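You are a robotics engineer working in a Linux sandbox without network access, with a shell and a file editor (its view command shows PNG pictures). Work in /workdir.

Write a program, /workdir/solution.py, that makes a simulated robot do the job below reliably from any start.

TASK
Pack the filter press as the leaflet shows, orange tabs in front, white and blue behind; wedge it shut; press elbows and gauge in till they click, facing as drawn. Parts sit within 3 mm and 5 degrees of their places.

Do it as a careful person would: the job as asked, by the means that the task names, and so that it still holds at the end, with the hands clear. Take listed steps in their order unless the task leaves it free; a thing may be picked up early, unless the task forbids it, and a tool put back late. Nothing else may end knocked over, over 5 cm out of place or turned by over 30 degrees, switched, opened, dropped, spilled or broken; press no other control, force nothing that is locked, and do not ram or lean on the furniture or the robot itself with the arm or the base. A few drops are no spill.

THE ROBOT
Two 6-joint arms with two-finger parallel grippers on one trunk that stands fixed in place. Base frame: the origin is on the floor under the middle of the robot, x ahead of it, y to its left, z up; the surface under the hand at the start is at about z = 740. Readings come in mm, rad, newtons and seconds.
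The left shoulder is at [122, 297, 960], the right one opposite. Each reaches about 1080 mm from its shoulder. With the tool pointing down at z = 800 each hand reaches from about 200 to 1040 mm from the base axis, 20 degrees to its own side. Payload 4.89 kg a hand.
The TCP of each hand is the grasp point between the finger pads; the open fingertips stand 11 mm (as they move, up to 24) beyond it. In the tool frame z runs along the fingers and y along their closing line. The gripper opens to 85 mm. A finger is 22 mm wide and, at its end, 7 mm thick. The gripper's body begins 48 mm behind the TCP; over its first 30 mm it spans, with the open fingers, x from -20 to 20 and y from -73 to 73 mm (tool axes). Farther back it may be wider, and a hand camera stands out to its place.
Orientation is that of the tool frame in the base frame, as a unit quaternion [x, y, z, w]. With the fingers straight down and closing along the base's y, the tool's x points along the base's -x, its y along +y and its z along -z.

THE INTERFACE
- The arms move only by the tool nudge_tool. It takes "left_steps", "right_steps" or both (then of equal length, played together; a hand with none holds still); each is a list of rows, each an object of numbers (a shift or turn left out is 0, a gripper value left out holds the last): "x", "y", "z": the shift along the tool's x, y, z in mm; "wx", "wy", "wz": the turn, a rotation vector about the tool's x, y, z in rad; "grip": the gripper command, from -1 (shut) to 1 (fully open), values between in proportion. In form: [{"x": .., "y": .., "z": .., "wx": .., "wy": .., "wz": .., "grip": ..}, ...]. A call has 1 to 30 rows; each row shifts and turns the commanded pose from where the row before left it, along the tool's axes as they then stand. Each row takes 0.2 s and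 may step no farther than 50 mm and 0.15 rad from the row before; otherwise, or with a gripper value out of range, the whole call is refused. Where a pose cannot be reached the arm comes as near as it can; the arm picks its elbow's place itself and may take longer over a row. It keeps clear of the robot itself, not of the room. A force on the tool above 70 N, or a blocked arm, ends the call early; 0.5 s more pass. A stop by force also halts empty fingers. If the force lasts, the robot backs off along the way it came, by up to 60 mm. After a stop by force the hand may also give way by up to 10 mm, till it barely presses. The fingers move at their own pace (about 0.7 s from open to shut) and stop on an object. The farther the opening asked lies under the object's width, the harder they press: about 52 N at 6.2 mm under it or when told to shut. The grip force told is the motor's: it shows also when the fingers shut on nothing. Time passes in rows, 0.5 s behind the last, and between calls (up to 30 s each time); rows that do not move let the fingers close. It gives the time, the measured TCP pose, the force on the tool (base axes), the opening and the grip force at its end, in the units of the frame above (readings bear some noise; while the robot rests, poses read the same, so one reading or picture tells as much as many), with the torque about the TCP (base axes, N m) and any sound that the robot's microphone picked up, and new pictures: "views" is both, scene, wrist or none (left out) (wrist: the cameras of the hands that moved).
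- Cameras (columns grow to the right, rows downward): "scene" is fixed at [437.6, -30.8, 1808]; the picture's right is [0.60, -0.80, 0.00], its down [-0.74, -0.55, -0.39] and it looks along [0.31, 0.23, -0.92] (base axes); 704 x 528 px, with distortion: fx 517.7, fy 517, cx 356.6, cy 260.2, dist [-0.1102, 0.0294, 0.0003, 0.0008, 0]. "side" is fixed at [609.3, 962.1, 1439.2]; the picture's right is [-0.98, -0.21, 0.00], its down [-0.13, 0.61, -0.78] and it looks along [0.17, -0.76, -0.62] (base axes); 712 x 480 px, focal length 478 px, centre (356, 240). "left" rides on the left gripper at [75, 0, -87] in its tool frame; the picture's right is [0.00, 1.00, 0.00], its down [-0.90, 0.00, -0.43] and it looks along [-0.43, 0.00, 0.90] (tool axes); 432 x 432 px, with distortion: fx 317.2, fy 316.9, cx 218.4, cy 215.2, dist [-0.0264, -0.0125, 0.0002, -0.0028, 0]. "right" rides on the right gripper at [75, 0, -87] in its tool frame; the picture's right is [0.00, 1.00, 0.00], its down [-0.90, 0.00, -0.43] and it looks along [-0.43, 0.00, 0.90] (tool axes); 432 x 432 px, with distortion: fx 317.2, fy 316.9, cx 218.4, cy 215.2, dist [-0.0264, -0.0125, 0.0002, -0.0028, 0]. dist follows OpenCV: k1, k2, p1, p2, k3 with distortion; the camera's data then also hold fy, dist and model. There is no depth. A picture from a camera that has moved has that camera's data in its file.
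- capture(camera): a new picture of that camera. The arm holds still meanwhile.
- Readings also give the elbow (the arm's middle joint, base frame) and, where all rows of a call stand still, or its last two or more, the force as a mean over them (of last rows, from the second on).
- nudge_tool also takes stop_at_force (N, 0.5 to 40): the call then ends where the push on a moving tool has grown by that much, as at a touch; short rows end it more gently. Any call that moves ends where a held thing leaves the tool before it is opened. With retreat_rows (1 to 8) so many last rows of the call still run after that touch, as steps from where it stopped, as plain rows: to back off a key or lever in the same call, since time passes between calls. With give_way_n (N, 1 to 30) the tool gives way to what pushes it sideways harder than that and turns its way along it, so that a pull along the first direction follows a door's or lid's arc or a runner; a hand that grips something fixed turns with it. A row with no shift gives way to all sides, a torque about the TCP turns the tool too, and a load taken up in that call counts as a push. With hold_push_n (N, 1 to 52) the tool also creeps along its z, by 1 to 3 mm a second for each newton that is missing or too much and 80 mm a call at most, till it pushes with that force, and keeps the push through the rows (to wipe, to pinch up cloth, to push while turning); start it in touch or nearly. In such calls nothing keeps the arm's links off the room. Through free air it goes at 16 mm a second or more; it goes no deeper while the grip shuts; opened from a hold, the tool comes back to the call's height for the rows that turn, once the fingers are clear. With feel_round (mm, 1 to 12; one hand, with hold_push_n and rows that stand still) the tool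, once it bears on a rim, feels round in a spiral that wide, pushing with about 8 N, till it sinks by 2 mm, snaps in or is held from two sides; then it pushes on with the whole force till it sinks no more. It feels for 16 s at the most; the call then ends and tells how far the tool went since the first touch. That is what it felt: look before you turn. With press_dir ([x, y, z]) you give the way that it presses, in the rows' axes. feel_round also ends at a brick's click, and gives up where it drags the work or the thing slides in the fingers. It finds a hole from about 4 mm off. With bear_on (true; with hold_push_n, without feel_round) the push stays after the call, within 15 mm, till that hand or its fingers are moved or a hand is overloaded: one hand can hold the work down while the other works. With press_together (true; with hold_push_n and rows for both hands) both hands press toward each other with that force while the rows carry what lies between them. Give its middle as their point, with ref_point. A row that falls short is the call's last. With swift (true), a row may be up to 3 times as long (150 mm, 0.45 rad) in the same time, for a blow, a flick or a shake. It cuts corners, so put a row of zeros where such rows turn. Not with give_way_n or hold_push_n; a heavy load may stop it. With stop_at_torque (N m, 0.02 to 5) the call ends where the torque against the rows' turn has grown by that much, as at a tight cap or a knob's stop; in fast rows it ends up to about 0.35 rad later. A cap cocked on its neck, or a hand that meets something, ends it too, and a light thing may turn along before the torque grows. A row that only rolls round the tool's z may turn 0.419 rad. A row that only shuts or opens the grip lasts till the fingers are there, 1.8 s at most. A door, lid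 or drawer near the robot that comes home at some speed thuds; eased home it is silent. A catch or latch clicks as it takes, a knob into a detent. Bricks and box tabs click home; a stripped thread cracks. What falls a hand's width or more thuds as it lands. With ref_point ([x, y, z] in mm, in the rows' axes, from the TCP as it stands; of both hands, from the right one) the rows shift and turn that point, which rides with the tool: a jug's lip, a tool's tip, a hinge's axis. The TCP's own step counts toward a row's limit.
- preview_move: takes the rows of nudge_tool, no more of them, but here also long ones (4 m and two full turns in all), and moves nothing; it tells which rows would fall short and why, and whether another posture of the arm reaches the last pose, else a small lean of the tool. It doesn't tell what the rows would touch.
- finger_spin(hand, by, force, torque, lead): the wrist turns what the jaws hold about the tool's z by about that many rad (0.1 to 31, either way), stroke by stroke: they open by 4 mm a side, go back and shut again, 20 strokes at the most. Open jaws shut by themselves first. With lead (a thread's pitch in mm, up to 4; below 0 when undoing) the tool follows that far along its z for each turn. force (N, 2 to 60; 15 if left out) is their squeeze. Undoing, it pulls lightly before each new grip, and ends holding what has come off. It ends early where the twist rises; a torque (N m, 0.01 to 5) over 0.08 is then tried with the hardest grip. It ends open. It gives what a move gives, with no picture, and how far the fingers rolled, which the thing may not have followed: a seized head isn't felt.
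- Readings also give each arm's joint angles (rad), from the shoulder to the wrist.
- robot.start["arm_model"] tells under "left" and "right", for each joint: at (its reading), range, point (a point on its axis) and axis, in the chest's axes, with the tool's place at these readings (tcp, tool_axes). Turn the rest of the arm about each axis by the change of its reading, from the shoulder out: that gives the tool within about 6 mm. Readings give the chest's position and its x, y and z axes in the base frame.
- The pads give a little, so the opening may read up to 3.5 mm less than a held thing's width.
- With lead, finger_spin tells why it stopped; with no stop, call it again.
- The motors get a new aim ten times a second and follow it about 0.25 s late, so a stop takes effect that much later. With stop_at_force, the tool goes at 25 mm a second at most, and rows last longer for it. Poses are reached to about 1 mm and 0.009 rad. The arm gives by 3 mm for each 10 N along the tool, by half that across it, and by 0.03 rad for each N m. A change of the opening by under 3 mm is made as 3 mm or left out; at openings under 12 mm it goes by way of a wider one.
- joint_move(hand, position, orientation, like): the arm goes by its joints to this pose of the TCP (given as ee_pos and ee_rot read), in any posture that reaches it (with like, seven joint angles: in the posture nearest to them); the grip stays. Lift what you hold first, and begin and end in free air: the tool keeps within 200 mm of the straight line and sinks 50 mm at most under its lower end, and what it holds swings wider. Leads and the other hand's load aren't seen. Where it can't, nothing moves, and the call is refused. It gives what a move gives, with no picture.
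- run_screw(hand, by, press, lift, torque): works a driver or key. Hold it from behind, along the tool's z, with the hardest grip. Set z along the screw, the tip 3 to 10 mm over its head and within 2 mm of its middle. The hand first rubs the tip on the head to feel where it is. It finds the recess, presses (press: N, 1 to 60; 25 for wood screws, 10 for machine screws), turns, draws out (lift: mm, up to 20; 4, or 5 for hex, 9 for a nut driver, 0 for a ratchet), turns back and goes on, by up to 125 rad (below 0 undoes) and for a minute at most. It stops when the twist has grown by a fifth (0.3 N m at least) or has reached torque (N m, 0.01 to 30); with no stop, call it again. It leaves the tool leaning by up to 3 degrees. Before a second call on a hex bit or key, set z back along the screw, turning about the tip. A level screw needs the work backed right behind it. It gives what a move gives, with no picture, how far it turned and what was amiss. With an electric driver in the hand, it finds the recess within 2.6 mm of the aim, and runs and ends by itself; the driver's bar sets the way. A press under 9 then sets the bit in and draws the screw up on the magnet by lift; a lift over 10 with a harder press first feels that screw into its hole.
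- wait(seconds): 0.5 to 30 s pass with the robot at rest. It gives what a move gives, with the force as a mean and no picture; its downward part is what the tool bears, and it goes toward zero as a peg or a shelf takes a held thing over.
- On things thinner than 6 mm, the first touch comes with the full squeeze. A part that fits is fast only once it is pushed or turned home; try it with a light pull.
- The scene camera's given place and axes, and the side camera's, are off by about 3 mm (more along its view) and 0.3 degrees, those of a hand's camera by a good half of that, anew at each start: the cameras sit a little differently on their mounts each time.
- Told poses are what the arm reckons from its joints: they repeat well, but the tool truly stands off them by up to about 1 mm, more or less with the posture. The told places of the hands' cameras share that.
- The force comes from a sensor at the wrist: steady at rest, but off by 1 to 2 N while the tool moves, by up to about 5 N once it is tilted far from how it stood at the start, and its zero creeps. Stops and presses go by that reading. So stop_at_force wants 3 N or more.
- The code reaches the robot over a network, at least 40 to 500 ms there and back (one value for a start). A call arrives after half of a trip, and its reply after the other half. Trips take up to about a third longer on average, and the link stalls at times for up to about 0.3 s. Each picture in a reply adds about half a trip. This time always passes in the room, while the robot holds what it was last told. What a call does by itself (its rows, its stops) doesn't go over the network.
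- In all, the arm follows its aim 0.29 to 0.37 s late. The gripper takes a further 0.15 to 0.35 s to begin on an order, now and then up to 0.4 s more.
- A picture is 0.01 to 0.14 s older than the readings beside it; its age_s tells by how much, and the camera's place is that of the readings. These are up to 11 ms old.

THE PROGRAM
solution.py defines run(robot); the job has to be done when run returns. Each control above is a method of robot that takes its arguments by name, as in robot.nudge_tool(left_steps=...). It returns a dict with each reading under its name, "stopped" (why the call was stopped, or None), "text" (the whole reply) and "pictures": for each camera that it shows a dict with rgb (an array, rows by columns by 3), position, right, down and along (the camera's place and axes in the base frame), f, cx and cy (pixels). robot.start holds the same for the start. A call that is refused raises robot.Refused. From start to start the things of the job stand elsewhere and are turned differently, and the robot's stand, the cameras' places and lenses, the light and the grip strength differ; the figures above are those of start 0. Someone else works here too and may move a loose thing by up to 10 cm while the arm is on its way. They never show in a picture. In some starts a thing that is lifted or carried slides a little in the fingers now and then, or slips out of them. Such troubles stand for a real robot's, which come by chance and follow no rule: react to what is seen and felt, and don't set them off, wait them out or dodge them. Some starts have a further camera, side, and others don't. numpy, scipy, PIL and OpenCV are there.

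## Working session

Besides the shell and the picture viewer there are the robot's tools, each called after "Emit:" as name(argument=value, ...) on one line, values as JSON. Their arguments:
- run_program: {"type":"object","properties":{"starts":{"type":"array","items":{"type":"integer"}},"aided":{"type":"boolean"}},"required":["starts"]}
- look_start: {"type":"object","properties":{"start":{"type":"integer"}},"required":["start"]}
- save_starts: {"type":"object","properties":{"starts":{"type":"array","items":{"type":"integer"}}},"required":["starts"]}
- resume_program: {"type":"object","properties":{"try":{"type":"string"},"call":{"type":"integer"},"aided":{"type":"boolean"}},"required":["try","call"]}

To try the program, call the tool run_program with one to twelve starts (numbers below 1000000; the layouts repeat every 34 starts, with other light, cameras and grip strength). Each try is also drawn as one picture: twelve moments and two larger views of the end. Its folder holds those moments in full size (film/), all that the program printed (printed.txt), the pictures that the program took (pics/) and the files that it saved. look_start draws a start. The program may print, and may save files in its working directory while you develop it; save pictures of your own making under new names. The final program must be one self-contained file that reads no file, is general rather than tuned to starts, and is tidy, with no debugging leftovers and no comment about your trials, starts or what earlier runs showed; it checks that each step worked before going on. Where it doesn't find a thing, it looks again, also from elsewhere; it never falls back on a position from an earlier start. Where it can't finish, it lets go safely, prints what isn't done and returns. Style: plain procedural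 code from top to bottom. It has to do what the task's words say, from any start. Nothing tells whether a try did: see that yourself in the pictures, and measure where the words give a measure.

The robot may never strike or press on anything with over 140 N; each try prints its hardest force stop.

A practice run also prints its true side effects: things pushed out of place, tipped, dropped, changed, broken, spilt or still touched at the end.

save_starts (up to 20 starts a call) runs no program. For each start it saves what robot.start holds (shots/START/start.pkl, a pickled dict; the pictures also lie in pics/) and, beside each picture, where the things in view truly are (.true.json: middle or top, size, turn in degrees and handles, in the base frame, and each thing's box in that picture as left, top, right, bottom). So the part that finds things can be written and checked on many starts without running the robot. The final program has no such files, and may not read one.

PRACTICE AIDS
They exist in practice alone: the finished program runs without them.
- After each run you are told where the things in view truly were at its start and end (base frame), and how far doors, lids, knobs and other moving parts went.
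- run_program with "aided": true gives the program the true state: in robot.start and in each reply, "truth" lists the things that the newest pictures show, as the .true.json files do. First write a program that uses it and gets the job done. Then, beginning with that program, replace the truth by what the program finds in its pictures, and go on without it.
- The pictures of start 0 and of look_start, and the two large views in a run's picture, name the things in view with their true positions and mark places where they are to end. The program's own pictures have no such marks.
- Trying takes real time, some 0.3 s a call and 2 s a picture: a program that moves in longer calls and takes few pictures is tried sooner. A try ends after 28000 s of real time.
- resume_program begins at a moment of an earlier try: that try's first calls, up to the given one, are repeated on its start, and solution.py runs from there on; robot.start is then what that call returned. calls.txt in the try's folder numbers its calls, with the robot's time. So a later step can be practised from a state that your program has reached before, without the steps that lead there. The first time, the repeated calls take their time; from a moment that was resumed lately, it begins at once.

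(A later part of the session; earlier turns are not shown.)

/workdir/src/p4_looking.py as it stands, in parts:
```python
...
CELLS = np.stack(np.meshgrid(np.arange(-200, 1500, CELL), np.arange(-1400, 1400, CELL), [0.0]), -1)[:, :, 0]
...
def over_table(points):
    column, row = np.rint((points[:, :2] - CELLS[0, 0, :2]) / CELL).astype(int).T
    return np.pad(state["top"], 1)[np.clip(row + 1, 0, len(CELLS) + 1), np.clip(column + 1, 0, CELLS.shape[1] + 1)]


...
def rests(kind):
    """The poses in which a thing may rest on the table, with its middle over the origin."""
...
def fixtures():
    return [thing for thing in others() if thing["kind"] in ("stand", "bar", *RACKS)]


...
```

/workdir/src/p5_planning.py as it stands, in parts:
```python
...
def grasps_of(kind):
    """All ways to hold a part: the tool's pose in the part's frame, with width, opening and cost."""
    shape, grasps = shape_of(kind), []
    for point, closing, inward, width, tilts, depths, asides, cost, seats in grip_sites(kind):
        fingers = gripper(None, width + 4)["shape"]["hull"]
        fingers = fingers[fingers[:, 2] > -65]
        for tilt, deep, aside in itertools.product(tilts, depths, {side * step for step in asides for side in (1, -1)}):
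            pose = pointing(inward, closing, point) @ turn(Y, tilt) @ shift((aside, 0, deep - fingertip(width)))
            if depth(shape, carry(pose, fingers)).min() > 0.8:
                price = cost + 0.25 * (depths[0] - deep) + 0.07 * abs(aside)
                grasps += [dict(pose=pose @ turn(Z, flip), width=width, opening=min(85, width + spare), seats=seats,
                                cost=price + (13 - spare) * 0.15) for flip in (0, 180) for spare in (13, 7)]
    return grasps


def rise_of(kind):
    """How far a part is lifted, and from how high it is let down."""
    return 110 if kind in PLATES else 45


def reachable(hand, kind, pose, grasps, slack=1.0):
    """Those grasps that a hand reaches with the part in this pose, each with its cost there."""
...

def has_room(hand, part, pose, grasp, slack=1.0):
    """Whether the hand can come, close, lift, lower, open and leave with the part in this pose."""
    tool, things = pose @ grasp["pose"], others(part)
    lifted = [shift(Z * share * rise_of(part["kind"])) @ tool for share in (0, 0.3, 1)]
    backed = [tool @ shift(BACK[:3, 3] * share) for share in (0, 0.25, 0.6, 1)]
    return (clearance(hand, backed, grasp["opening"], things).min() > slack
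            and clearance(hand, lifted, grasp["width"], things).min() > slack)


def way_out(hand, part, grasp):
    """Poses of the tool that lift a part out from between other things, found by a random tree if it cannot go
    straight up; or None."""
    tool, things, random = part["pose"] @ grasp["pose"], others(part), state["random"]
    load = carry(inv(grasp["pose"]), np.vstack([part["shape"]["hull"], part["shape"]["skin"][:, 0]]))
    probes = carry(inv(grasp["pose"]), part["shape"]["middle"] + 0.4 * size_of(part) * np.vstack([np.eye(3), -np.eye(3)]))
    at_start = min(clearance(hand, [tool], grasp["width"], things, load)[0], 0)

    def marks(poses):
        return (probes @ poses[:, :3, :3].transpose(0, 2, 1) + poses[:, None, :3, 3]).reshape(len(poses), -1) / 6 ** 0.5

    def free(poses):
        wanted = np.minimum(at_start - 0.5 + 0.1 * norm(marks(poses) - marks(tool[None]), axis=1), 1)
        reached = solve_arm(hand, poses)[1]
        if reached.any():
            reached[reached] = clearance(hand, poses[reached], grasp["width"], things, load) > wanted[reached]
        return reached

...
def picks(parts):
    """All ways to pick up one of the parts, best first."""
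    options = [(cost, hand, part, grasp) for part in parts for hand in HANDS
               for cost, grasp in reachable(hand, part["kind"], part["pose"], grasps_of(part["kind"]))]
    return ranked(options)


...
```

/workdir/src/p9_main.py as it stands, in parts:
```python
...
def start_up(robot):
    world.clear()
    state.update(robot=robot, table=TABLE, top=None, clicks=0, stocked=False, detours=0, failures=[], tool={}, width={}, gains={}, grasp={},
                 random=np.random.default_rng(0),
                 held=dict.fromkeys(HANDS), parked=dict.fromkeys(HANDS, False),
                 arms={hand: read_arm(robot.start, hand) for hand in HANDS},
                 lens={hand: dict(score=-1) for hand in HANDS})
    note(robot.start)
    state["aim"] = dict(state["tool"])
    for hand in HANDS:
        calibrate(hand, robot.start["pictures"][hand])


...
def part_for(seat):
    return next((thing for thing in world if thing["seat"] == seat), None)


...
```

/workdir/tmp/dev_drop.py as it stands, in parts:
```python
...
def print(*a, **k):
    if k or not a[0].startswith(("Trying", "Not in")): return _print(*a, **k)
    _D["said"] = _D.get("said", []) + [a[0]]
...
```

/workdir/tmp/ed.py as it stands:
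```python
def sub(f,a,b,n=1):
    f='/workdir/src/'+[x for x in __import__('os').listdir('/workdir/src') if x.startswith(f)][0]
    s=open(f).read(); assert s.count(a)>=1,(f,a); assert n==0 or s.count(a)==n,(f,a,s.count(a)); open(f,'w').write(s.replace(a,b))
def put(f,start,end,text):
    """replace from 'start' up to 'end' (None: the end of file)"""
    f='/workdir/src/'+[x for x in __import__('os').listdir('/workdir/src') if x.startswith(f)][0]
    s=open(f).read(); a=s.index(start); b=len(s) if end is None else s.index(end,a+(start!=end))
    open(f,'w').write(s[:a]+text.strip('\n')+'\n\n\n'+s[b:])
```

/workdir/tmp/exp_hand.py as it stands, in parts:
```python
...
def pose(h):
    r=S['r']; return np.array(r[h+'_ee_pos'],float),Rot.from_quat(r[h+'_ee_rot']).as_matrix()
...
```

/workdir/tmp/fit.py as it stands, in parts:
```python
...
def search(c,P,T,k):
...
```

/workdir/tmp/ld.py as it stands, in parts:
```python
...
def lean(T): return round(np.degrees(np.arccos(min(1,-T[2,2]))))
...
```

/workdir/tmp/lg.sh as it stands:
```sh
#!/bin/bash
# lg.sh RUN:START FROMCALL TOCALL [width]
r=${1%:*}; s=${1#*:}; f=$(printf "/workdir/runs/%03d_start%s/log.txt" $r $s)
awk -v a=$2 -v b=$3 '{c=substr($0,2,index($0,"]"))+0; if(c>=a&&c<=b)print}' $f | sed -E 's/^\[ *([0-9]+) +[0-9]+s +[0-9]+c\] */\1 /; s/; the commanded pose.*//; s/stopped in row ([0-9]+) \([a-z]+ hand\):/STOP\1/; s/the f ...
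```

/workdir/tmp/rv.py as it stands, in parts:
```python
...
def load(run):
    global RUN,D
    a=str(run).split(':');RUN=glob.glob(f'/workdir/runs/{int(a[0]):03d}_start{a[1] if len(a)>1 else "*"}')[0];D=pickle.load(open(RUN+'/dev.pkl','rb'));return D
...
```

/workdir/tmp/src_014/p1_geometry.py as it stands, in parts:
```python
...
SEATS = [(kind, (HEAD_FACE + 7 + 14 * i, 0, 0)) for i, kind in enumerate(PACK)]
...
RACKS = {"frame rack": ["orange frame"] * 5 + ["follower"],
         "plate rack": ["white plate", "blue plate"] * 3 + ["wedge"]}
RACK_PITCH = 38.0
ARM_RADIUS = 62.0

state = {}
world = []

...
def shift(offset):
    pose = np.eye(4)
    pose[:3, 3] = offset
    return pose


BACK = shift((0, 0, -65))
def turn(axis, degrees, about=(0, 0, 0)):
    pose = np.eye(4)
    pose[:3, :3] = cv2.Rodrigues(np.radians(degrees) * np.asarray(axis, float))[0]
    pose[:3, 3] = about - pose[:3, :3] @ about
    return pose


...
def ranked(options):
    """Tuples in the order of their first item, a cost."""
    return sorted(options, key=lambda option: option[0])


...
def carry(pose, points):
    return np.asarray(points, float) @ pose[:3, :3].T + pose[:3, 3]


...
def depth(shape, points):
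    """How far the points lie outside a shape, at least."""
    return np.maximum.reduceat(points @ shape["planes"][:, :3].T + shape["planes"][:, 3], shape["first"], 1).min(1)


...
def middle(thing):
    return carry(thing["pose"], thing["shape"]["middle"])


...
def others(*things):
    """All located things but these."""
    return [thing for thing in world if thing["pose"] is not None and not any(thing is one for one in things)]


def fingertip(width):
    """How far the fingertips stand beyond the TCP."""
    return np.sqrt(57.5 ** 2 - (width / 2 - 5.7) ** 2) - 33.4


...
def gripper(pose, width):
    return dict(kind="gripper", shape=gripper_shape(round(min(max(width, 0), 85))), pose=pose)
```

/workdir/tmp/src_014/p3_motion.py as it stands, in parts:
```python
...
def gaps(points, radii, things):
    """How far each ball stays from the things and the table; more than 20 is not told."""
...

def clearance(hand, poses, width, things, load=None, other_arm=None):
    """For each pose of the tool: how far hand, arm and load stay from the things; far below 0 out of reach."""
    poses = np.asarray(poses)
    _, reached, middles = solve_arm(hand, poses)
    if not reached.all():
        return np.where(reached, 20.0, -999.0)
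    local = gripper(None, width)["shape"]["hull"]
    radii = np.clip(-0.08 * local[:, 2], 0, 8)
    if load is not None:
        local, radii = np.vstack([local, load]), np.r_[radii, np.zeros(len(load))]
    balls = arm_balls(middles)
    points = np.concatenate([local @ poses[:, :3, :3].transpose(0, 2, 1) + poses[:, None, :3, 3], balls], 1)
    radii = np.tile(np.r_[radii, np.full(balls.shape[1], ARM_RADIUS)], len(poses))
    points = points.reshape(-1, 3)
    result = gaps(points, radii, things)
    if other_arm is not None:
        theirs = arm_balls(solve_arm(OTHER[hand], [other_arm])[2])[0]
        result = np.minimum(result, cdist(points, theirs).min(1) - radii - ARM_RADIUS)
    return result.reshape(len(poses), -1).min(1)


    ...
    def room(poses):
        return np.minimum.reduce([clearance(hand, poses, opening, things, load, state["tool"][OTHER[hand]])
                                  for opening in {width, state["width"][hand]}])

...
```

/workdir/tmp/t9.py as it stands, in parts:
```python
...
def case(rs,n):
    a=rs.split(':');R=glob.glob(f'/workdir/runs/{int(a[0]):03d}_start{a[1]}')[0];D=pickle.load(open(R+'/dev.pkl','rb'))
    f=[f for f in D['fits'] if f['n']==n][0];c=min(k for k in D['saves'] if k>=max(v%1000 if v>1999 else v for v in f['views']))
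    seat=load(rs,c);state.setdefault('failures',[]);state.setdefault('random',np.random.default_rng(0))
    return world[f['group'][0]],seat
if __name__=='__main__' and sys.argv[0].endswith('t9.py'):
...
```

```bash
cd /workdir; python3 - <<'E'
s=open('tmp/t9.py').read()
s=s.replace("    return world[f['group'][0]],seat","    for t,(k,p) in zip(world,f['world']): t['pose']=p\n    return world[f['group'][0]],seat")
open('tmp/t9.py','w').write(s)
E
python3 tmp/t9.py
```

```text
loaded 422 (98.5, 0, 0)
16:23 wedge [861.85  15.15 751.09] 2388
   stand [ 70.33 117.44  11.39]
   leaflet [ 79.   -40.42  11.07]
   frame rack [-409.46  -30.33   11.15]
   plate rack [252.94 -88.85  11.16]
 reachable Counter({'right': 316, 'left': 86})
-3.0 right 18 25 [-20.68   0.   114.53]
 lean 12 reach [True, True] bend [[ 0.93  0.95  0.84]
 [-0.77 -0.78 -0.77]]
  stand [-2.98 -1.71  3.58 11.42] [-2.34  5.15 20.  ]
  follower [-2.93  0.25  1.45 14.79] [-4.06  1.42 20.  ]
  blue plate [-2.78  2.72  8.45 18.63] [-3.12  9.12 20.  ]
-3.0 right 18 25 [-20.68   0.   114.53]
 lean 12 reach [True, True] bend [[0.93 0.95 0.84]
 [2.38 2.36 2.38]]
  stand [-2.98 -1.71  3.58 11.42] [-2.34  5.15 20.  ]
  follower [-2.93  0.25  1.45 14.79] [-4.06  1.42 20.  ]
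  blue plate [-2.78  2.72  8.45 18.63] [-3.12  9.12 20.  ]
-3.6 right 18 25 [-19.31   0.   118.29]
 lean 12 reach [True, True] bend [[ 0.94  0.97  0.86]
 [-0.77 -0.78 -0.77]]
  stand [-2.18 -3.62  0.81 10.63] [-1.54  2.99 20.  ]
  follower [-3.64 -1.89  3.01 15.14] [-4.81  2.96 20.  ]
  blue plate [-0.61  2.02 10.66 16.53] [ 0.16  9.27 20.  ]
-3.6 right 18 25 [-19.31   0.   118.29]
 lean 12 reach [True, True] bend [[0.94 0.97 0.86]
 [2.37 2.36 2.37]]
  stand [-2.18 -3.62  0.81 10.63] [-1.54  2.99 20.  ]
  follower [-3.64 -1.89  3.01 15.14] [-4.81  2.96 20.  ]
  blue plate [-0.61  2.02 10.66 16.53] [ 0.16  9.27 20.  ]
loaded 165 (-8.0, 0, 0)
16:24 orange frame [652.26 -78.33 786.65] 3916
   stand [46.42  4.23 46.95]
   leaflet [ 196.12 -205.15   46.65]
   frame rack [-349.74  152.41   46.86]
   plate rack [234.32 155.82  46.86]
 reachable Counter({'right': 728, 'left': 688})
-0.8 left 14 27 [ 0.   28.   14.91]
 lean 48 reach [True, True] bend [[ 1.48  1.53  1.46]
 [-0.97 -0.89 -0.97]]
  stand [-0.75 -0.76  5.51 18.38] [-5.36  1.88 20.  ]
-0.8 right 14 27 [ 0.   28.   14.91]
 lean 48 reach [True, True] bend [[ 2.2   2.34  2.2 ]
 [-1.25 -1.25 -1.25]]
  stand [-0.75 -0.76  5.51 18.38] [-5.36  1.88 20.  ]
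-0.8 right 14 27 [ 0.   28.   14.91]
 lean 48 reach [True, True] bend [[2.2  2.34 2.2 ]
 [1.89 1.89 1.89]]
  stand [-0.75 -0.76  5.51 18.38] [-5.36  1.88 20.  ]
-0.8 left 14 27 [ 0.   28.   14.91]
 lean 48 reach [True, True] bend [[1.48 1.53 1.46]
 [2.17 2.25 2.17]]
  stand [-0.75 -0.76  5.51 18.38] [-5.36  1.88 20.  ]
loaded 546 (-137, -26, 71)
16:25 red elbow [697.45 293.59 754.9 ] 3452
   stand [-314.31   59.89   15.29]
   leaflet [-361.52 -162.24   14.82]
   frame rack [  5.82 -11.71  15.18]
   plate rack [623.46 193.04  14.96]
 reachable Counter({'left': 1532, 'right': 356})
-2.6 left 17 24 [ -7.21 -19.82   5.55]
 lean 32 reach [True, True] bend [[ 1.89  1.9   1.88]
 [-2.62 -2.69 -2.62]]
  stand [ 3.94 17.69 20.   20.  ] [ 5.48 18.98 20.  ]
  leaflet [ 3.94 17.69 20.   20.  ] [ 5.48 18.98 20.  ]
  frame rack [-2.   -2.62  0.35 10.87] [-2.98 -1.4   9.16]
  plate rack [ 3.94 17.69 20.   20.  ] [ 5.48 18.98 20.  ]
  bar [ 3.94 17.69 20.   20.  ] [ 5.48 18.98 20.  ]
  blue elbow [ 3.94 17.69 20.   20.  ] [ 5.48 18.98 20.  ]
  gauge [ 3.94 17.69 20.   20.  ] [ 5.48 18.98 20.  ]
  orange frame [ 3.94 17.69 20.   20.  ] [ 5.48 18.98 20.  ]
  orange frame [ 3.94 17.69 20.   20.  ] [ 5.48 18.98 20.  ]
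  orange frame [ 3.94 17.69 20.   20.  ] [ 5.48 18.98 20.  ]
  follower [ 3.94 17.69 20.   20.  ] [ 5.48 18.98 20.  ]
  wedge [ 3.94 17.69 20.   20.  ] [ 5.48 18.98 20.  ]
  blue plate [ 3.94 17.69 20.   20.  ] [ 5.48 18.98 20.  ]
  white plate [ 3.94 17.69 20.   20.  ] [ 5.48 18.98 20.  ]
  white plate [ 3.94 17.69 20.   20.  ] [ 5.48 18.98 20.  ]
  blue plate [ 3.94 17.69 20.   20.  ] [ 5.48 18.98 20.  ]
  blue plate [ 3.94 17.69 20.   20.  ] [ 5.48 18.98 20.  ]
  white plate [ 3.94 17.69 20.   20.  ] [ 5.48 18.98 20.  ]
-2.9 left 17 24 [ -6.72 -18.46   5.16]
 lean 32 reach [True, True] bend [[ 1.89  1.9   1.88]
 [-2.62 -2.69 -2.62]]
  stand [ 2.67 16.42 20.   20.  ] [ 4.21 17.71 20.  ]
  leaflet [ 2.67 16.42 20.   20.  ] [ 4.21 17.71 20.  ]
  frame rack [-2.94 -2.57  0.05  9.99] [-3.52 -1.34  7.89]
  plate rack [ 2.67 16.42 20.   20.  ] [ 4.21 17.71 20.  ]
  bar [ 2.67 16.42 20.   20.  ] [ 4.21 17.71 20.  ]
  blue elbow [ 2.67 16.42 20.   20.  ] [ 4.21 17.71 20.  ]
  gauge [ 2.67 16.42 20.   20.  ] [ 4.21 17.71 20.  ]
  orange frame [ 2.67 16.42 20.   20.  ] [ 4.21 17.71 20.  ]
  orange frame [ 2.67 16.42 20.   20.  ] [ 4.21 17.71 20.  ]
  orange frame [ 2.67 16.42 20.   20.  ] [ 4.21 17.71 20.  ]
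  follower [ 2.67 16.42 20.   20.  ] [ 4.21 17.71 20.  ]
  wedge [ 2.67 16.42 20.   20.  ] [ 4.21 17.71 20.  ]
  blue plate [ 2.67 16.42 20.   20.  ] [ 4.21 17.71 20.  ]
  white plate [ 2.67 16.42 20.   20.  ] [ 4.21 17.71 20.  ]
  white plate [ 2.67 16.42 20.   20.  ] [ 4.21 17.71 20.  ]
  blue plate [ 2.67 16.42 20.   20.  ] [ 4.21 17.71 20.  ]
  blue plate [ 2.67 16.42 20.   20.  ] [ 4.21 17.71 20.  ]
  white plate [ 2.67 16.42 20.   20.  ] [ 4.21 17.71 20.  ]
-3.3 left 17 30 [ -7.21 -19.82   5.55]
 lean 32 reach [True, True] bend [[ 1.89  1.9   1.88]
 [-2.62 -2.69 -2.62]]
  stand [ 2.89 16.65 20.   20.  ] [ 5.48 18.98 20.  ]
  leaflet [ 2.89 16.65 20.   20.  ] [ 5.48 18.98 20.  ]
  frame rack [-3.28 -3.12  1.01  9.47] [-2.98 -1.4   9.16]
  plate rack [ 2.89 16.65 20.   20.  ] [ 5.48 18.98 20.  ]
  bar [ 2.89 16.65 20.   20.  ] [ 5.48 18.98 20.  ]
  blue elbow [ 2.89 16.65 20.   20.  ] [ 5.48 18.98 20.  ]
  gauge [ 2.89 16.65 20.   20.  ] [ 5.48 18.98 20.  ]
  orange frame [ 2.89 16.65 20.   20.  ] [ 5.48 18.98 20.  ]
  orange frame [ 2.89 16.65 20.   20.  ] [ 5.48 18.98 20.  ]
  orange frame [ 2.89 16.65 20.   20.  ] [ 5.48 18.98 20.  ]
  follower [ 2.89 16.65 20.   20.  ] [ 5.48 18.98 20.  ]
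  wedge [ 2.89 16.65 20.   20.  ] [ 5.48 18.98 20.  ]
  blue plate [ 2.89 16.65 20.   20.  ] [ 5.48 18.98 20.  ]
  white plate [ 2.89 16.65 20.   20.  ] [ 5.48 18.98 20.  ]
  white plate [ 2.89 16.65 20.   20.  ] [ 5.48 18.98 20.  ]
  blue plate [ 2.89 16.65 20.   20.  ] [ 5.48 18.98 20.  ]
  blue plate [ 2.89 16.65 20.   20.  ] [ 5.48 18.98 20.  ]
  white plate [ 2.89 16.65 20.   20.  ] [ 5.48 18.98 20.  ]
-3.3 left 17 30 [ -6.72 -18.46   5.16]
 lean 32 reach [True, True] bend [[ 1.89  1.9   1.88]
 [-2.62 -2.69 -2.62]]
  stand [ 1.62 15.38 20.   20.  ] [ 4.21 17.71 20.  ]
  leaflet [ 1.62 15.38 20.   20.  ] [ 4.21 17.71 20.  ]
  frame rack [-3.33 -3.06 -0.11  9.3 ] [-3.52 -1.34  7.89]
  plate rack [ 1.62 15.38 20.   20.  ] [ 4.21 17.71 20.  ]
  bar [ 1.62 15.38 20.   20.  ] [ 4.21 17.71 20.  ]
  blue elbow [ 1.62 15.38 20.   20.  ] [ 4.21 17.71 20.  ]
  gauge [ 1.62 15.38 20.   20.  ] [ 4.21 17.71 20.  ]
  orange frame [ 1.62 15.38 20.   20.  ] [ 4.21 17.71 20.  ]
  orange frame [ 1.62 15.38 20.   20.  ] [ 4.21 17.71 20.  ]
  orange frame [ 1.62 15.38 20.   20.  ] [ 4.21 17.71 20.  ]
  follower [ 1.62 15.38 20.   20.  ] [ 4.21 17.71 20.  ]
  wedge [ 1.62 15.38 20.   20.  ] [ 4.21 17.71 20.  ]
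  blue plate [ 1.62 15.38 20.   20.  ] [ 4.21 17.71 20.  ]
  white plate [ 1.62 15.38 20.   20.  ] [ 4.21 17.71 20.  ]
  white plate [ 1.62 15.38 20.   20.  ] [ 4.21 17.71 20.  ]
  blue plate [ 1.62 15.38 20.   20.  ] [ 4.21 17.71 20.  ]
  blue plate [ 1.62 15.38 20.   20.  ] [ 4.21 17.71 20.  ]
  white plate [ 1.62 15.38 20.   20.  ] [ 4.21 17.71 20.  ]
```

```bash
cd /workdir; python3 - <<'E'
exec(open('/workdir/tmp/ed.py').read())
sub('p3','radii = np.clip(-0.08 * local[:, 2], 0, 8)','radii = state["berth"] * np.clip(-local[:, 2] / 100, 0, 1)')
sub('p9','failures=[], tool={}','failures=[], berth=WIDE_BERTH, tool={}')
sub('p1','ARM_RADIUS = 62.0\n','ARM_RADIUS = 62.0\n# How far the back of a gripper keeps from things: as a rule, and where a part cannot be reached otherwise.\nWIDE_BERTH, CLOSE_BERTH = 8.0, 1.5\n')
E
cat > tmp/t10.py <<'E'
exec(open('/workdir/tmp/t9.py').read())
for rs,n in (('16:23',244),('16:24',128),('16:25',276)):
    part,seat=case(rs,n)
    for b in (8,4,1.5,0):
        state['berth']=b;t=time.time();o=[(h,g) for _,h,_,g in picks([part]) if has_room(h,part,part['pose'],g)];print(b,len(o),round(time.time()-t,1))
E
python3 tmp/t10.py
```

```text
loaded 422 (98.5, 0, 0)
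8 0 2.7
4 0 2.4
1.5 0 2.5
0 0 2.4
loaded 165 (-8.0, 0, 0)
8 0 8.0
4 0 7.5
1.5 0 7.8
0 0 7.9
loaded 546 (-137, -26, 71)
8 0 7.4
4 0 7.4
1.5 0 7.0
0 0 7.0
```

```bash
cd /workdir; cat > tmp/t10.py <<'E'
exec(open('/workdir/tmp/t9.py').read())
for rs,n in (('16:23',244),('16:24',128),('16:25',276)):
    part,seat=case(rs,n);state['berth']=1.5;th=others(part);res=[]
    for c,h,_,g in picks([part]):
        tool=part['pose']@g['pose']
        a=clearance(h,[tool@shift(BACK[:3,3]*s) for s in(0,.25,.6,1)],g['opening'],th)
        res.append((-a.min(),h,g,a))
    seen=[]
    for m,h,g,a in ranked(res):
        if any(norm(g['pose'][:3,3]-s)<3 for s in seen): continue
        seen.append(g['pose'][:3,3]);tool=part['pose']@g['pose'];hull=gripper(None,g['opening'])['shape']['hull'];T=tool@shift(BACK[:3,3]*(0,.25,.6,1)[a.argmin()])
        d=gaps(carry(T,hull),np.zeros(len(hull)),th)
        print(a,h,g['width'],g['opening'],g['pose'][:3,3],'lean',lean(tool),'worst',hull[d.argmin()],'lift',clearance(h,[shift(Z*s*rise_of(part['kind']))@tool for s in(0,.3,1)],g['width'],th))
        if len(seen)>4: break
E
python3 tmp/t10.py
```

```text
loaded 422 (98.5, 0, 0)
[-0.66  0.15  2.84 11.88] right 18 25 [-20.68   0.   114.53] lean 12 worst [ 12.   49.3 -35.7] lift [-0.41  3.01 20.  ]
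[-2.01 -0.85  2.21 11.79] right 18 31 [-17.33   0.   118.18] lean 2 worst [ 12.   61.  -58.8] lift [-3.02  3.01 20.  ]
[-2.7  -2.37  0.69  7.36] right 18 31 [-13.67   0.   116.23] lean 12 worst [ 12.  -61.  -58.8] lift [-3.79  3.4  20.  ]
[-2.88  1.63  3.88 14.28] right 18 25 [-20.28   0.   118.7 ] lean 2 worst [-12.  -49.3 -35.7] lift [-1.55  3.07 20.  ]
[-1.9  -2.93  1.59 15.28] right 18 31 [-18.72   0.   110.3 ] lean 2 worst [ 12.   51.7 -36.4] lift [-4.44  4.58 20.  ]
loaded 165 (-8.0, 0, 0)
[ 0.56 11.03 11.46 20.  ] right 70 83 [14.07 16.   60.  ] lean 46 worst [-18.  10. -48.] lift [ 0.56 -3.71 20.  ]
[ 0.05  9.76  9.85 20.  ] right 70 83 [14.07  4.   60.  ] lean 46 worst [-18.  10. -48.] lift [ 0.05 -4.59 20.  ]
[-0.75 -0.76  5.51 18.38] left 14 27 [ 0.   28.   14.91] lean 48 worst [ 11.  -13.5  11.9] lift [-5.05  1.88 20.  ]
[-1.28 10.3  10.48 20.  ] right 70 83 [13.6  12.36 60.  ] lean 42 worst [ 18.  20. -48.] lift [-1.28 -4.86 20.  ]
[-1.3  -0.59  1.99 15.03] left 14 27 [ 0.   28.   19.91] lean 48 worst [ 11.  -13.5  -5.3] lift [-4.69  1.79 20.  ]
loaded 546 (-137, -26, 71)
[ 0.14  3.36  5.44 14.1 ] right 17 24 [  6.42 -17.63  -8.24] lean 19 worst [  8.  -18.8  23.8] lift [ 0.59  2.75 10.93]
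[-0.56  0.59  4.93 14.93] left 17 30 [  0.   -21.03  -3.  ] lean 9 worst [-12.  -51.3 -36.3] lift [-2.64  4.32 11.81]
[-1.15 -0.54  5.01  9.81] left 17 24 [ -7.48 -20.55   2.65] lean 32 worst [  8.  -18.8  23.8] lift [ 0.39  0.57 10.6 ]
[-1.19 -1.11  5.07 12.78] left 17 24 [  2.59 -17.34  -3.  ] lean 1 worst [-12.  -48.8 -35.6] lift [-0.54 -2.01  9.01]
[-1.14 -1.25 -1.28  6.29] right 17 24 [  7.26 -19.93  -2.32] lean 33 worst [ 18.   25.5 -20.7] lift [-1.14  1.29  4.8 ]
```

```bash
cd /workdir; cat runs/016_start25/printed.txt | cut -c1-220 | head -20; grep -B3 "DROP orange" runs/016_start25/log.txt | cut -c1-130 | grep ">\|DROP"; python3 - <<'E'
exec(open('/workdir/tmp/t9.py').read().split("if __name__")[0])
load('16:25',60)
top=state['top'];c=CELLS[top];print('table x',c[:,0].min(),c[:,0].max(),'y',c[:,1].min(),c[:,1].max())
for y in range(-400,500,200): print(y,c[abs(c[:,1]-y)<3][:,0].min())
for t in fixtures(): print(t['kind'],middle(t))
E
```

```text
orange frame calls 53-89 z107 up[0.1,-0.7,0.7]@stand: ok 
blue plate calls 99-134 z105 up[-0.0,0.7,0.7]@stand: ok 
orange frame calls 142-251: FAILED (the orange frame is not found) 
white plate calls 259-308 z106 up[-0.1,-0.7,0.7]@platerack: ok 
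orange frame calls 389-471: FAILED (the orange frame is not found) 
red elbow calls 524-976 z15 up[0.2,-1.0,0.0]@framerack z15 up[0.2,-1.0,0.0]@framerack z15 up[: FAILED (the red elbow does not get to its place) 22 it cannot be picked up.
gauge calls 1018-1074 z9 up[0.0,1.0,-0.0]: ok 
w0.4/0.2 o0.6/0.8 b0.2/0.3 w6.4/5.9* o26.7/1.2* b2.9/1.5 o1.4/1.2 w2.7/3.8 b3.2/1.1 f2.5/0.3 w1.1/0.4 b0.5/0.5 g0.3/0.2
[ 52   148s   18c]    > left 4  [638.1, 68.2, 973.1] F [-0.9, 1.3, 0.1] w 18.1
[ 53   149s   18c]    > left 3  [624.5, 35.2, 974.5] F [-0.3, 1.0, 0.2] w 31.5
[ 53   149s   18c]   DROP orange frame
[141   379s   49c]    > left 4  [645.4, 87.4, 973.8] F [0.5, 1.6, 0.7] w 18.1
[142   381s   49c]    > left 3  [624.4, 7.8, 974.2] F [0.7, 0.4, 1.3] w 31.5
[142   381s   49c]   DROP orange frame
[388  1076s  165c]    > left 24  [632.7, -49.7, 973.4] F [-1.2, -0.1, 1.6] w 18.1
[389  1077s  165c]    > left 3  [626.3, -77.1, 973.2] F [-0.6, 0.4, 1.0] w 31.5
[389  1077s  165c]   DROP orange frame
loaded 53 (-64.0, 0, 0)
table x 450.0 1160.0 y -685.0 670.0
-400 450.0
-200 450.0
0 450.0
200 450.0
400 450.0
stand [646.13 -23.44 792.91]
frame rack [687.48 285.54 782.49]
plate rack [ 711.51 -359.78  782.57]
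bar [531.24 262.73 748.76]
```

```bash
cd /workdir; rm -rf tmp/src_016; cp -r src tmp/src_016; python3 - <<'E'
exec(open('/workdir/tmp/ed.py').read())
sub('p3','radii = state["berth"] * np.clip(-local[:, 2] / 100, 0, 1)','radii = berth * np.clip(-local[:, 2] / 100, 0, 1)')
sub('p3','load=None, other_arm=None):','load=None, other_arm=None, berth=WIDE_BERTH):')
sub('p9','failures=[], berth=WIDE_BERTH, tool={}','failures=[], tool={}')
sub('p5','''                                cost=price + (13 - spare) * 0.15) for flip''','''                                berth=WIDE_BERTH, cost=price + (13 - spare) * 0.15) for flip''')
put('p5','def has_room(','def way_out(','''
def room_to_come(hand, part, pose, grasp):
    """How far the open hand stays from other things on its way to and from a part in this pose."""
    backed = [pose @ grasp["pose"] @ shift(BACK[:3, 3] * share) for share in (0, 0.25, 0.6, 1)]
    return clearance(hand, backed, grasp["opening"], others(part), berth=grasp["berth"]).min()


def has_room(hand, part, pose, grasp, slack=1.0):
    """Whether the hand can come, close, lift, lower, open and leave with the part in this pose."""
    lifted = [shift(Z * share * rise_of(part["kind"])) @ pose @ grasp["pose"] for share in (0, 0.3, 1)]
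    return (room_to_come(hand, part, pose, grasp) > slack
            and clearance(hand, lifted, grasp["width"], others(part), berth=grasp["berth"]).min() > slack)
''')
sub('p5','''    at_start = min(clearance(hand, [tool], grasp["width"], things, load)[0], 0)
''','''    room = functools.partial(clearance, hand, width=grasp["width"], things=things, load=load, berth=grasp["berth"])
    at_start = min(room([tool])[0], 0)
''')
sub('p5','clearance(hand, poses[reached], grasp["width"], things, load) > wanted[reached]','room(poses[reached]) > wanted[reached]')
s=open('/workdir/src/p5_planning.py').read().rstrip('\n')+'''


def pinches(part, grasp):
    """Whether both pads bear flat on the part in this grasp, and nothing else of the hand touches it."""
    skin = part["shape"]["skin"] @ grasp["pose"][:3, :3]
    x, y, z = (skin[:, 0] - grasp["pose"][:3, 3] @ grasp["pose"][:3, :3]).T
    borne = (abs(x) < 9) & (abs(z - fingertip(grasp["width"]) + 18) < 16) & (abs(abs(y) - grasp["width"] / 2) < 1)
    hull = carry(grasp["pose"], gripper(None, grasp["width"] + 4)["shape"]["hull"])
    return all((borne & (side * skin[:, 1, 1] > 0.95)).sum() >= 2 for side in (1, -1)) and depth(part["shape"], hull).min() > 0.8


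def tight_pick(part):
    """For a part in a narrow place: one of the roomiest grasps, varied between the pads until the hand fits; or None."""
    def pinch(hand, grasp):
        return -room_to_come(hand, part, part["pose"], grasp), hand, grasp

    def varied(grasp, sway):
        tip = Z * fingertip(grasp["width"])
        return dict(grasp, pose=grasp["pose"] @ shift(sway[:3] * (2.5, 0, 2)) @ turn(Y, 6 * sway[3], tip), seats=False)

    options = ranked(pinch(hand, dict(grasp, berth=CLOSE_BERTH)) for _, hand, _, grasp in picks([part])
                     if grasp["opening"] < grasp["width"] + 10)
    results = []
    for option in options[:60:3]:
        for sway in state["random"].normal(size=(60, 4)):
            _, hand, grasp = option
            grasp = varied(grasp, sway)
            if option[0] > -3 and pinches(part, grasp) and reachable(hand, part["kind"], part["pose"], [grasp]):
                option = ranked([option, pinch(hand, grasp)])[0]
        results.append(option)
    for squeeze, hand, grasp in ranked(results)[:6]:
        if squeeze < -0.8 and way_out(hand, part, grasp):
            return hand, part, grasp
    return None
'''
open('/workdir/src/p5_planning.py','w').write(s)
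E
cat > tmp/t10.py <<'E'
exec(open('/workdir/tmp/t9.py').read())
for rs,n in (('16:23',244),('16:24',128),('16:25',276)):
    part,seat=case(rs,n);t=time.time();_w=way_out
    def way_out(h,p,g):
        r=_w(h,p,g);print('   ',h,g['width'],g['pose'][:3,3],round(room_to_come(h,p,p['pose'],g),1),r and len(r));return r
    r=tight_pick(part);print(bool(r),time.time()-t);way_out=_w
E
python3 tmp/t10.py
```

```text
loaded 422 (98.5, 0, 0)
    right 18 [-26.83   0.   115.05] 1.1 23
True 10.4602530002594
loaded 165 (-8.0, 0, 0)
    right 70 [18.37  3.6  60.  ] 4.3 None
    right 70 [17.7  19.67 60.  ] 3.6 None
    right 70 [17.37  3.9  60.  ] 3.5 None
    right 70 [18.14 12.83 60.  ] 3.4 None
    right 70 [17.8  20.37 60.  ] 3.4 None
False 88.53892755508423
loaded 546 (-137, -26, 71)
    right 17 [  6.66 -18.29  -3.11] 1.3 9
True 8.337428331375122
```

```bash
cd /workdir; cat > tmp/t11.py <<'E'
exec(open('/workdir/tmp/ld.py').read())
rng=np.random.default_rng(int(sys.argv[1]));import collections;C=collections.Counter();out=[]
runs=sorted(glob.glob('/workdir/runs/01[45]_*'));T0=time.time();_p=print
while time.time()-T0<500:
    R=runs[rng.integers(len(runs))];rs=f"{int(R.split('/')[-1][:3])}:{R.split('start')[1]}";call=int(rng.integers(40,300))
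    print=lambda *a:None
    try: seat=load(rs,call)
    except Exception: continue
    finally: print=_p
    state.update(failures=[],random=np.random.default_rng(0));kind=next(k for k,s in SEATS if s==seat)
    if any(t['pose'] is None for t in world): continue
    part=part_for(seat) or next(t for t in world if t['kind']==kind and not t['seat']);goal=state['stand']['pose']@shift(seat)
    home=middle(part)
    for _ in range(200):
        a=rng.uniform(0,1);spot=(home*a+goal[:3,3]*(1-a)+rng.normal(0,70,3))*(1,1,0)+Z*740
        P=shift(spot)@turn(Z,rng.uniform(0,360))@rests(kind)[rng.integers(2)];h=carry(P,part['shape']['skin'][:,0])+Z*1
        if gaps(h+Z*0,np.zeros(len(h)),others(part)).min()>0 and over_table(spot[None])[0]: break
    part.update(pose=P,on=None);t=time.time()
    r='usual' if any(has_room(h,part,P,g) for _,h,_,g in picks([part])) else 'tight' if tight_pick(part) else 'none'
    C[kind.split()[-1],r]+=1
    if r=='none': out.append((rs,call,P));print(rs,call,kind,carry(inv(state['stand']['pose']),spot),len(picks([part])),flush=True)
print(sorted(C.items()));pickle.dump(out,open(f'/workdir/tmp/none{sys.argv[1]}.pkl','wb'))
E
export OMP_NUM_THREADS=1 OPENBLAS_NUM_THREADS=1; python3 tmp/t11.py 1 > tmp/o1.txt 2>&1 & python3 tmp/t11.py 2 > tmp/o2.txt 2>&1; wait; tail -n 22 tmp/o1.txt tmp/o2.txt
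```

```text
==> tmp/o1.txt <==
15:17 281 follower [ 362.82 -123.66    0.65] 80
14:12 231 red elbow [ 38.14 223.9    0.15] 212
14:11 290 blue elbow [-149.69   79.6     0.34] 144
14:10 295 gauge [-258.44  109.47    0.23] 490
14:2 150 orange frame [131.91 269.68   0.32] 16
14:11 285 blue elbow [-181.35  -52.33    0.31] 166
14:10 252 red elbow [-65.23  87.89   0.26] 540
15:17 235 follower [394.93 -55.24   0.55] 94
15:17 232 follower [347.27 -44.58   0.55] 230
14:14 211 follower [305.34  11.93   0.09] 10
14:10 202 follower [  9.51 120.11   0.13] 110
15:17 272 follower [376.7  -58.73   0.74] 116
14:8 237 red elbow [ 90.7  -85.62   0.43] 996
15:17 274 follower [354.28 -72.55   0.74] 116
Traceback (most recent call last):
  File "/workdir/tmp/t11.py", line 10, in <module>
    state.update(failures=[],random=np.random.default_rng(0));kind=next(k for k,s in SEATS if s==seat)
                                                                   ~~~~^^^^^^^^^^^^^^^^^^^^^^^^^^^^^^^
StopIteration

==> tmp/o2.txt <==
Traceback (most recent call last):
  File "/workdir/tmp/t11.py", line 10, in <module>
    state.update(failures=[],random=np.random.default_rng(0));kind=next(k for k,s in SEATS if s==seat)
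                                                                   ~~~~^^^^^^^^^^^^^^^^^^^^^^^^^^^^^^^
StopIteration
```

```bash
cd /workdir; sed -i 's/    state.update(failures=\[\],random/    if seat is None: continue\n    state.update(failures=[],random/; s/T0<500/T0<420/' tmp/t11.py; export OMP_NUM_THREADS=1 OPENBLAS_NUM_THREADS=1; python3 tmp/t11.py 1 > tmp/o1.txt 2>&1 & python3 tmp/t11.py 2 > tmp/o2.txt 2>&1; wait; tail -qn 1 tmp/o1.txt tmp/o2.txt
```

```text
[(('elbow', 'none'), 7), (('elbow', 'tight'), 9), (('elbow', 'usual'), 196), (('follower', 'none'), 10), (('follower', 'tight'), 4), (('follower', 'usual'), 57), (('frame', 'none'), 1), (('frame', 'tight'), 7), (('frame', 'usual'), 271), (('gauge', 'none'), 1), (('gauge', 'usual'), 7), (('plate', 'none'), 1), (('plate', 'tight'), 3), (('plate', 'usual'), 303), (('wedge', 'usual'), 42)]
[(('elbow', 'none'), 7), (('elbow', 'tight'), 8), (('elbow', 'usual'), 205), (('follower', 'none'), 12), (('follower', 'tight'), 1), (('follower', 'usual'), 70), (('frame', 'none'), 1), (('frame', 'tight'), 4), (('frame', 'usual'), 287), (('gauge', 'usual'), 10), (('plate', 'none'), 3), (('plate', 'tight'), 5), (('plate', 'usual'), 357), (('wedge', 'usual'), 56)]
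```

```bash
cd /workdir; python3 - <<'E'
import glob,re,numpy as np,collections
S=collections.defaultdict(list)
for f in sorted(glob.glob('runs/01[3-6]_*/log.txt')):
    L=open(f).read().split('\n');M=None
    for i,l in enumerate(L):
        m=re.search(r'close_on (left|right) (.*) grasp',l)
        if m: kind=m.group(2);M=[]
        m=re.search(r'> (left|right) (\d+) (\{.*\})? \[(.*?)\] F \[(.*?)\] w',l)
        if m and M is not None:
            M.append((np.array(eval(m.group(5))),np.array(eval(m.group(4))),m.group(3) or ''))
            if len(M)==4:
                if "force': 15" in M[3][2] and M[3][1][2]-M[2][1][2]>30 and 'stopped' not in l: S[kind].append((float(round(M[0][0][2]-M[3][0][2],1)),f.split('/')[1][1:],l[1:5]))
                M=None
for k,v in S.items():
    d=np.array([x[0] for x in v]);print(k,len(v),np.percentile(d,[0,5,50,95,100]).round(1),sorted(v)[-3:])
E
tmp/lg.sh 15:17 205 240 170 | grep -v "track \(orange\|white\|blue\)" | head -50; cat runs/015_start1[79]/printed.txt | cut -c1-150 | uniq -c | head -30
```

```text
white plate 93 [0.2 0.5 1.3 2.2 5.9] [(2.6, '15_start9', ' 98 '), (2.7, '15_start9', ' 36 '), (5.9, '16_start22', '439 ')]
orange frame 151 [-0.2  0.2  1.   1.6  2. ] [(1.9, '15_start19', ' 51 '), (1.9, '16_start25', '357 '), (2.0, '16_start25', '387 ')]
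blue plate 89 [0.1 0.5 1.3 2.1 2.6] [(2.3, '14_start12', ' 67 '), (2.3, '14_start18', '202 '), (2.6, '13_start27', '187 ')]
follower 32 [2.5 2.9 3.3 4.3 4.4] [(4.2, '14_start13', '204 '), (4.4, '13_start32', '201 '), (4.4, '15_start16', '226 ')]
wedge 28 [0.9 1.1 2.  2.6 2.9] [(2.6, '13_start3', '233 '), (2.6, '14_start7', '214 '), (2.9, '16_start23', '367 ')]
red elbow 30 [-0.5 -0.2  0.8  1.5  2.1] [(1.4, '14_start10', '233 '), (1.6, '13_start13', '234 '), (2.1, '16_start25', '521 ')]
blue elbow 30 [0.  0.2 0.7 1.7 1.8] [(1.6, '14_start13', '280 '), (1.7, '14_start18', '341 '), (1.8, '16_start22', '886 ')]
gauge 28 [0.1 0.5 1.1 1.6 2.2] [(1.5, '14_start14', '306 '), (1.6, '13_start15', '313 '), (2.2, '16_start22', '948 ')]
205 #171 rummage follower [v203,v205] 0.79 
206 > right 30  [896.7, -487.2, 1011.1] F [-0.1, -1.3, 0.4] w 85.2
207 > right 8  [896.1, -486.4, 933.9] F [0.5, -1.1, 1.0] w 85.2
209 > right 30  [844.3, -485.3, 905.0] F [0.5, -0.1, -0.5] w 85.2
211 > right 30  [896.1, -486.4, 931.9] F [-0.4, -0.8, 0.5] w 85.2
212 > right 2  [896.1, -486.3, 931.6] F [-0.3, -0.6, 0.3] w 85.2
213 #172 track follower [v208,v210,v213] 0.86 moved [1.6, 1.2, 0.2] [0.2, 0.4, -1.3]
213 = True
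213 take_stock
214 > right 30  [592.8, -459.3, 1010.6] F [-0.9, -1.2, 1.3] w 85.2
215 > right 4  [574.7, -456.9, 1017.2] F [0.2, 0.3, 1.3] w 85.2
217 > right 10  [826.3, -280.3, 968.8] F [-0.2, -0.8, 1.1] w 85.2
219 > right 18  [395.2, -753.5, 999.4] F [-0.9, -1.2, 1.5] w 85.2
221 > right 17  [650.4, -216.4, 898.8] F [-0.5, -0.7, 0.3] w 85.2
222 pick_to_seat [follower] [651.2, -465.6, 739.4] yaw -5.2 z [0.0, 0.0, 1.0]
222 pick_to_rest [follower] [651.2, -465.6, 739.4] yaw -5.2 z [0.0, 0.0, 1.0]
222 take_stock
223 > right 11  [572.9, -456.9, 1016.6] F [-0.5, -0.4, 0.9] w 85.2
225 > right 10  [825.4, -279.4, 969.3] F [-0.5, -0.2, 1.7] w 85.2
227 > right 18  [394.7, -751.7, 999.3] F [0.0, -0.5, 1.0] w 85.2
229 > right 17  [648.1, -216.7, 899.6] F [-0.9, -0.5, 0.2] w 85.2
230 pick_to_seat [follower] [651.0, -465.6, 739.5] yaw -5.2 z [0.0, 0.0, 1.0]
230 pick_to_rest [follower] [651.0, -465.6, 739.5] yaw -5.2 z [0.0, 0.0, 1.0]
230 take_stock
231 > right 11  [573.4, -457.6, 1016.9] F [-0.4, 0.1, 0.6] w 85.2
233 > right 10  [826.2, -279.2, 970.2] F [-1.0, -0.1, 1.5] w 85.2
235 > right 18  [396.2, -752.8, 999.9] F [-0.5, -0.8, 1.0] w 85.2
237 > right 17  [650.3, -216.7, 900.6] F [-0.7, -0.2, 0.7] w 85.2
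238 pick_to_seat [follower] [651.2, -465.8, 739.4] yaw -5.2 z [-0.0, 0.0, 1.0]
238 pick_to_rest [follower] [651.2, -465.8, 739.4] yaw -5.2 z [-0.0, 0.0, 1.0]
238 take_stock
239 > right 11  [573.6, -457.3, 1017.5] F [-1.2, -0.3, 1.0] w 85.2
      1 Trying again: the follower slipped out of the fingers.
     22 Trying again: the follower cannot be picked up.
      1 Giving up: the follower does not get to its place.
      1 Not in place: follower (part 12), wedge (part 13), red elbow (part 14), blue elbow (part 15), gauge (part 16).
      1 w0.5/0.2 o0.5/1.0 b0.4/0.6 o0.2/0.2 w0.7/0.5 o0.9/1.1 b0.5/1.4 o0.7/1.1 w0.6/0.4 o0.3/0.3 b0.3/0.3 f312.2/90.7
      1 Trying again: the white plate slipped out of the fingers.
     22 Trying again: the white plate cannot be picked up.
      1 Giving up: the white plate does not get to its place.
      1 Not in place: orange frame (part 6), white plate (part 9), orange frame (part 10), blue plate (part 11), follower (part 12), wedge (part 13), red elbo
      1 w0.9/0.3 o1.2/0.6 b0.8/0.7 o0.6/0.5 w0.8/0.4 o27.7/0.5 b0.7/0.2 o1.0/0.5 w212.0/139.9
```

```bash
cd /workdir; python3 tmp/rv.py 15:17 172; cat > tmp/t10.py <<'E'
exec(open('/workdir/tmp/t9.py').read())
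for rs,call in (('15:17',222),('15:19',230)):
    seat=load(rs,call);state.update(failures=[],random=np.random.default_rng(0));part=part_for(seat);t=time.time()
    print(part['kind'],middle(part),part['pose'][2,:3],len(picks([part])),sum(has_room(h,part,part['pose'],g) for _,h,_,g in picks([part])),bool(tight_pick(part)),time.time()-t)
    for t in others(part):
        if t['kind'] in ('stand','leaflet',*RACKS): print('  ',t['kind'],carry(inv(t['pose']),middle(part)))
E
python3 tmp/t10.py
```

```text
loaded 222 (78, 0, 0)
follower [ 955.37 -497.21  747.84] [ 1. -0.  0.] 92 4 True 8.127713203430176
   stand [383.77  -3.83   8.43]
   leaflet [-262.96   96.25    7.85]
   frame rack [ -37.18 -249.56    8.25]
   plate rack [ 556.97 -260.61    8.25]
loaded 229 (34.0, 0, 0)
white plate [ 791.79 -162.83  787.21] [-0.13 -0.77 -0.63] 1084 46 True 7.915950536727905
   stand [240.89  41.53  47.4 ]
   leaflet [ 299.75 -149.71   47.21]
   frame rack [-552.27 -112.98   46.9 ]
   plate rack [ 90.24 -46.82  47.24]
```

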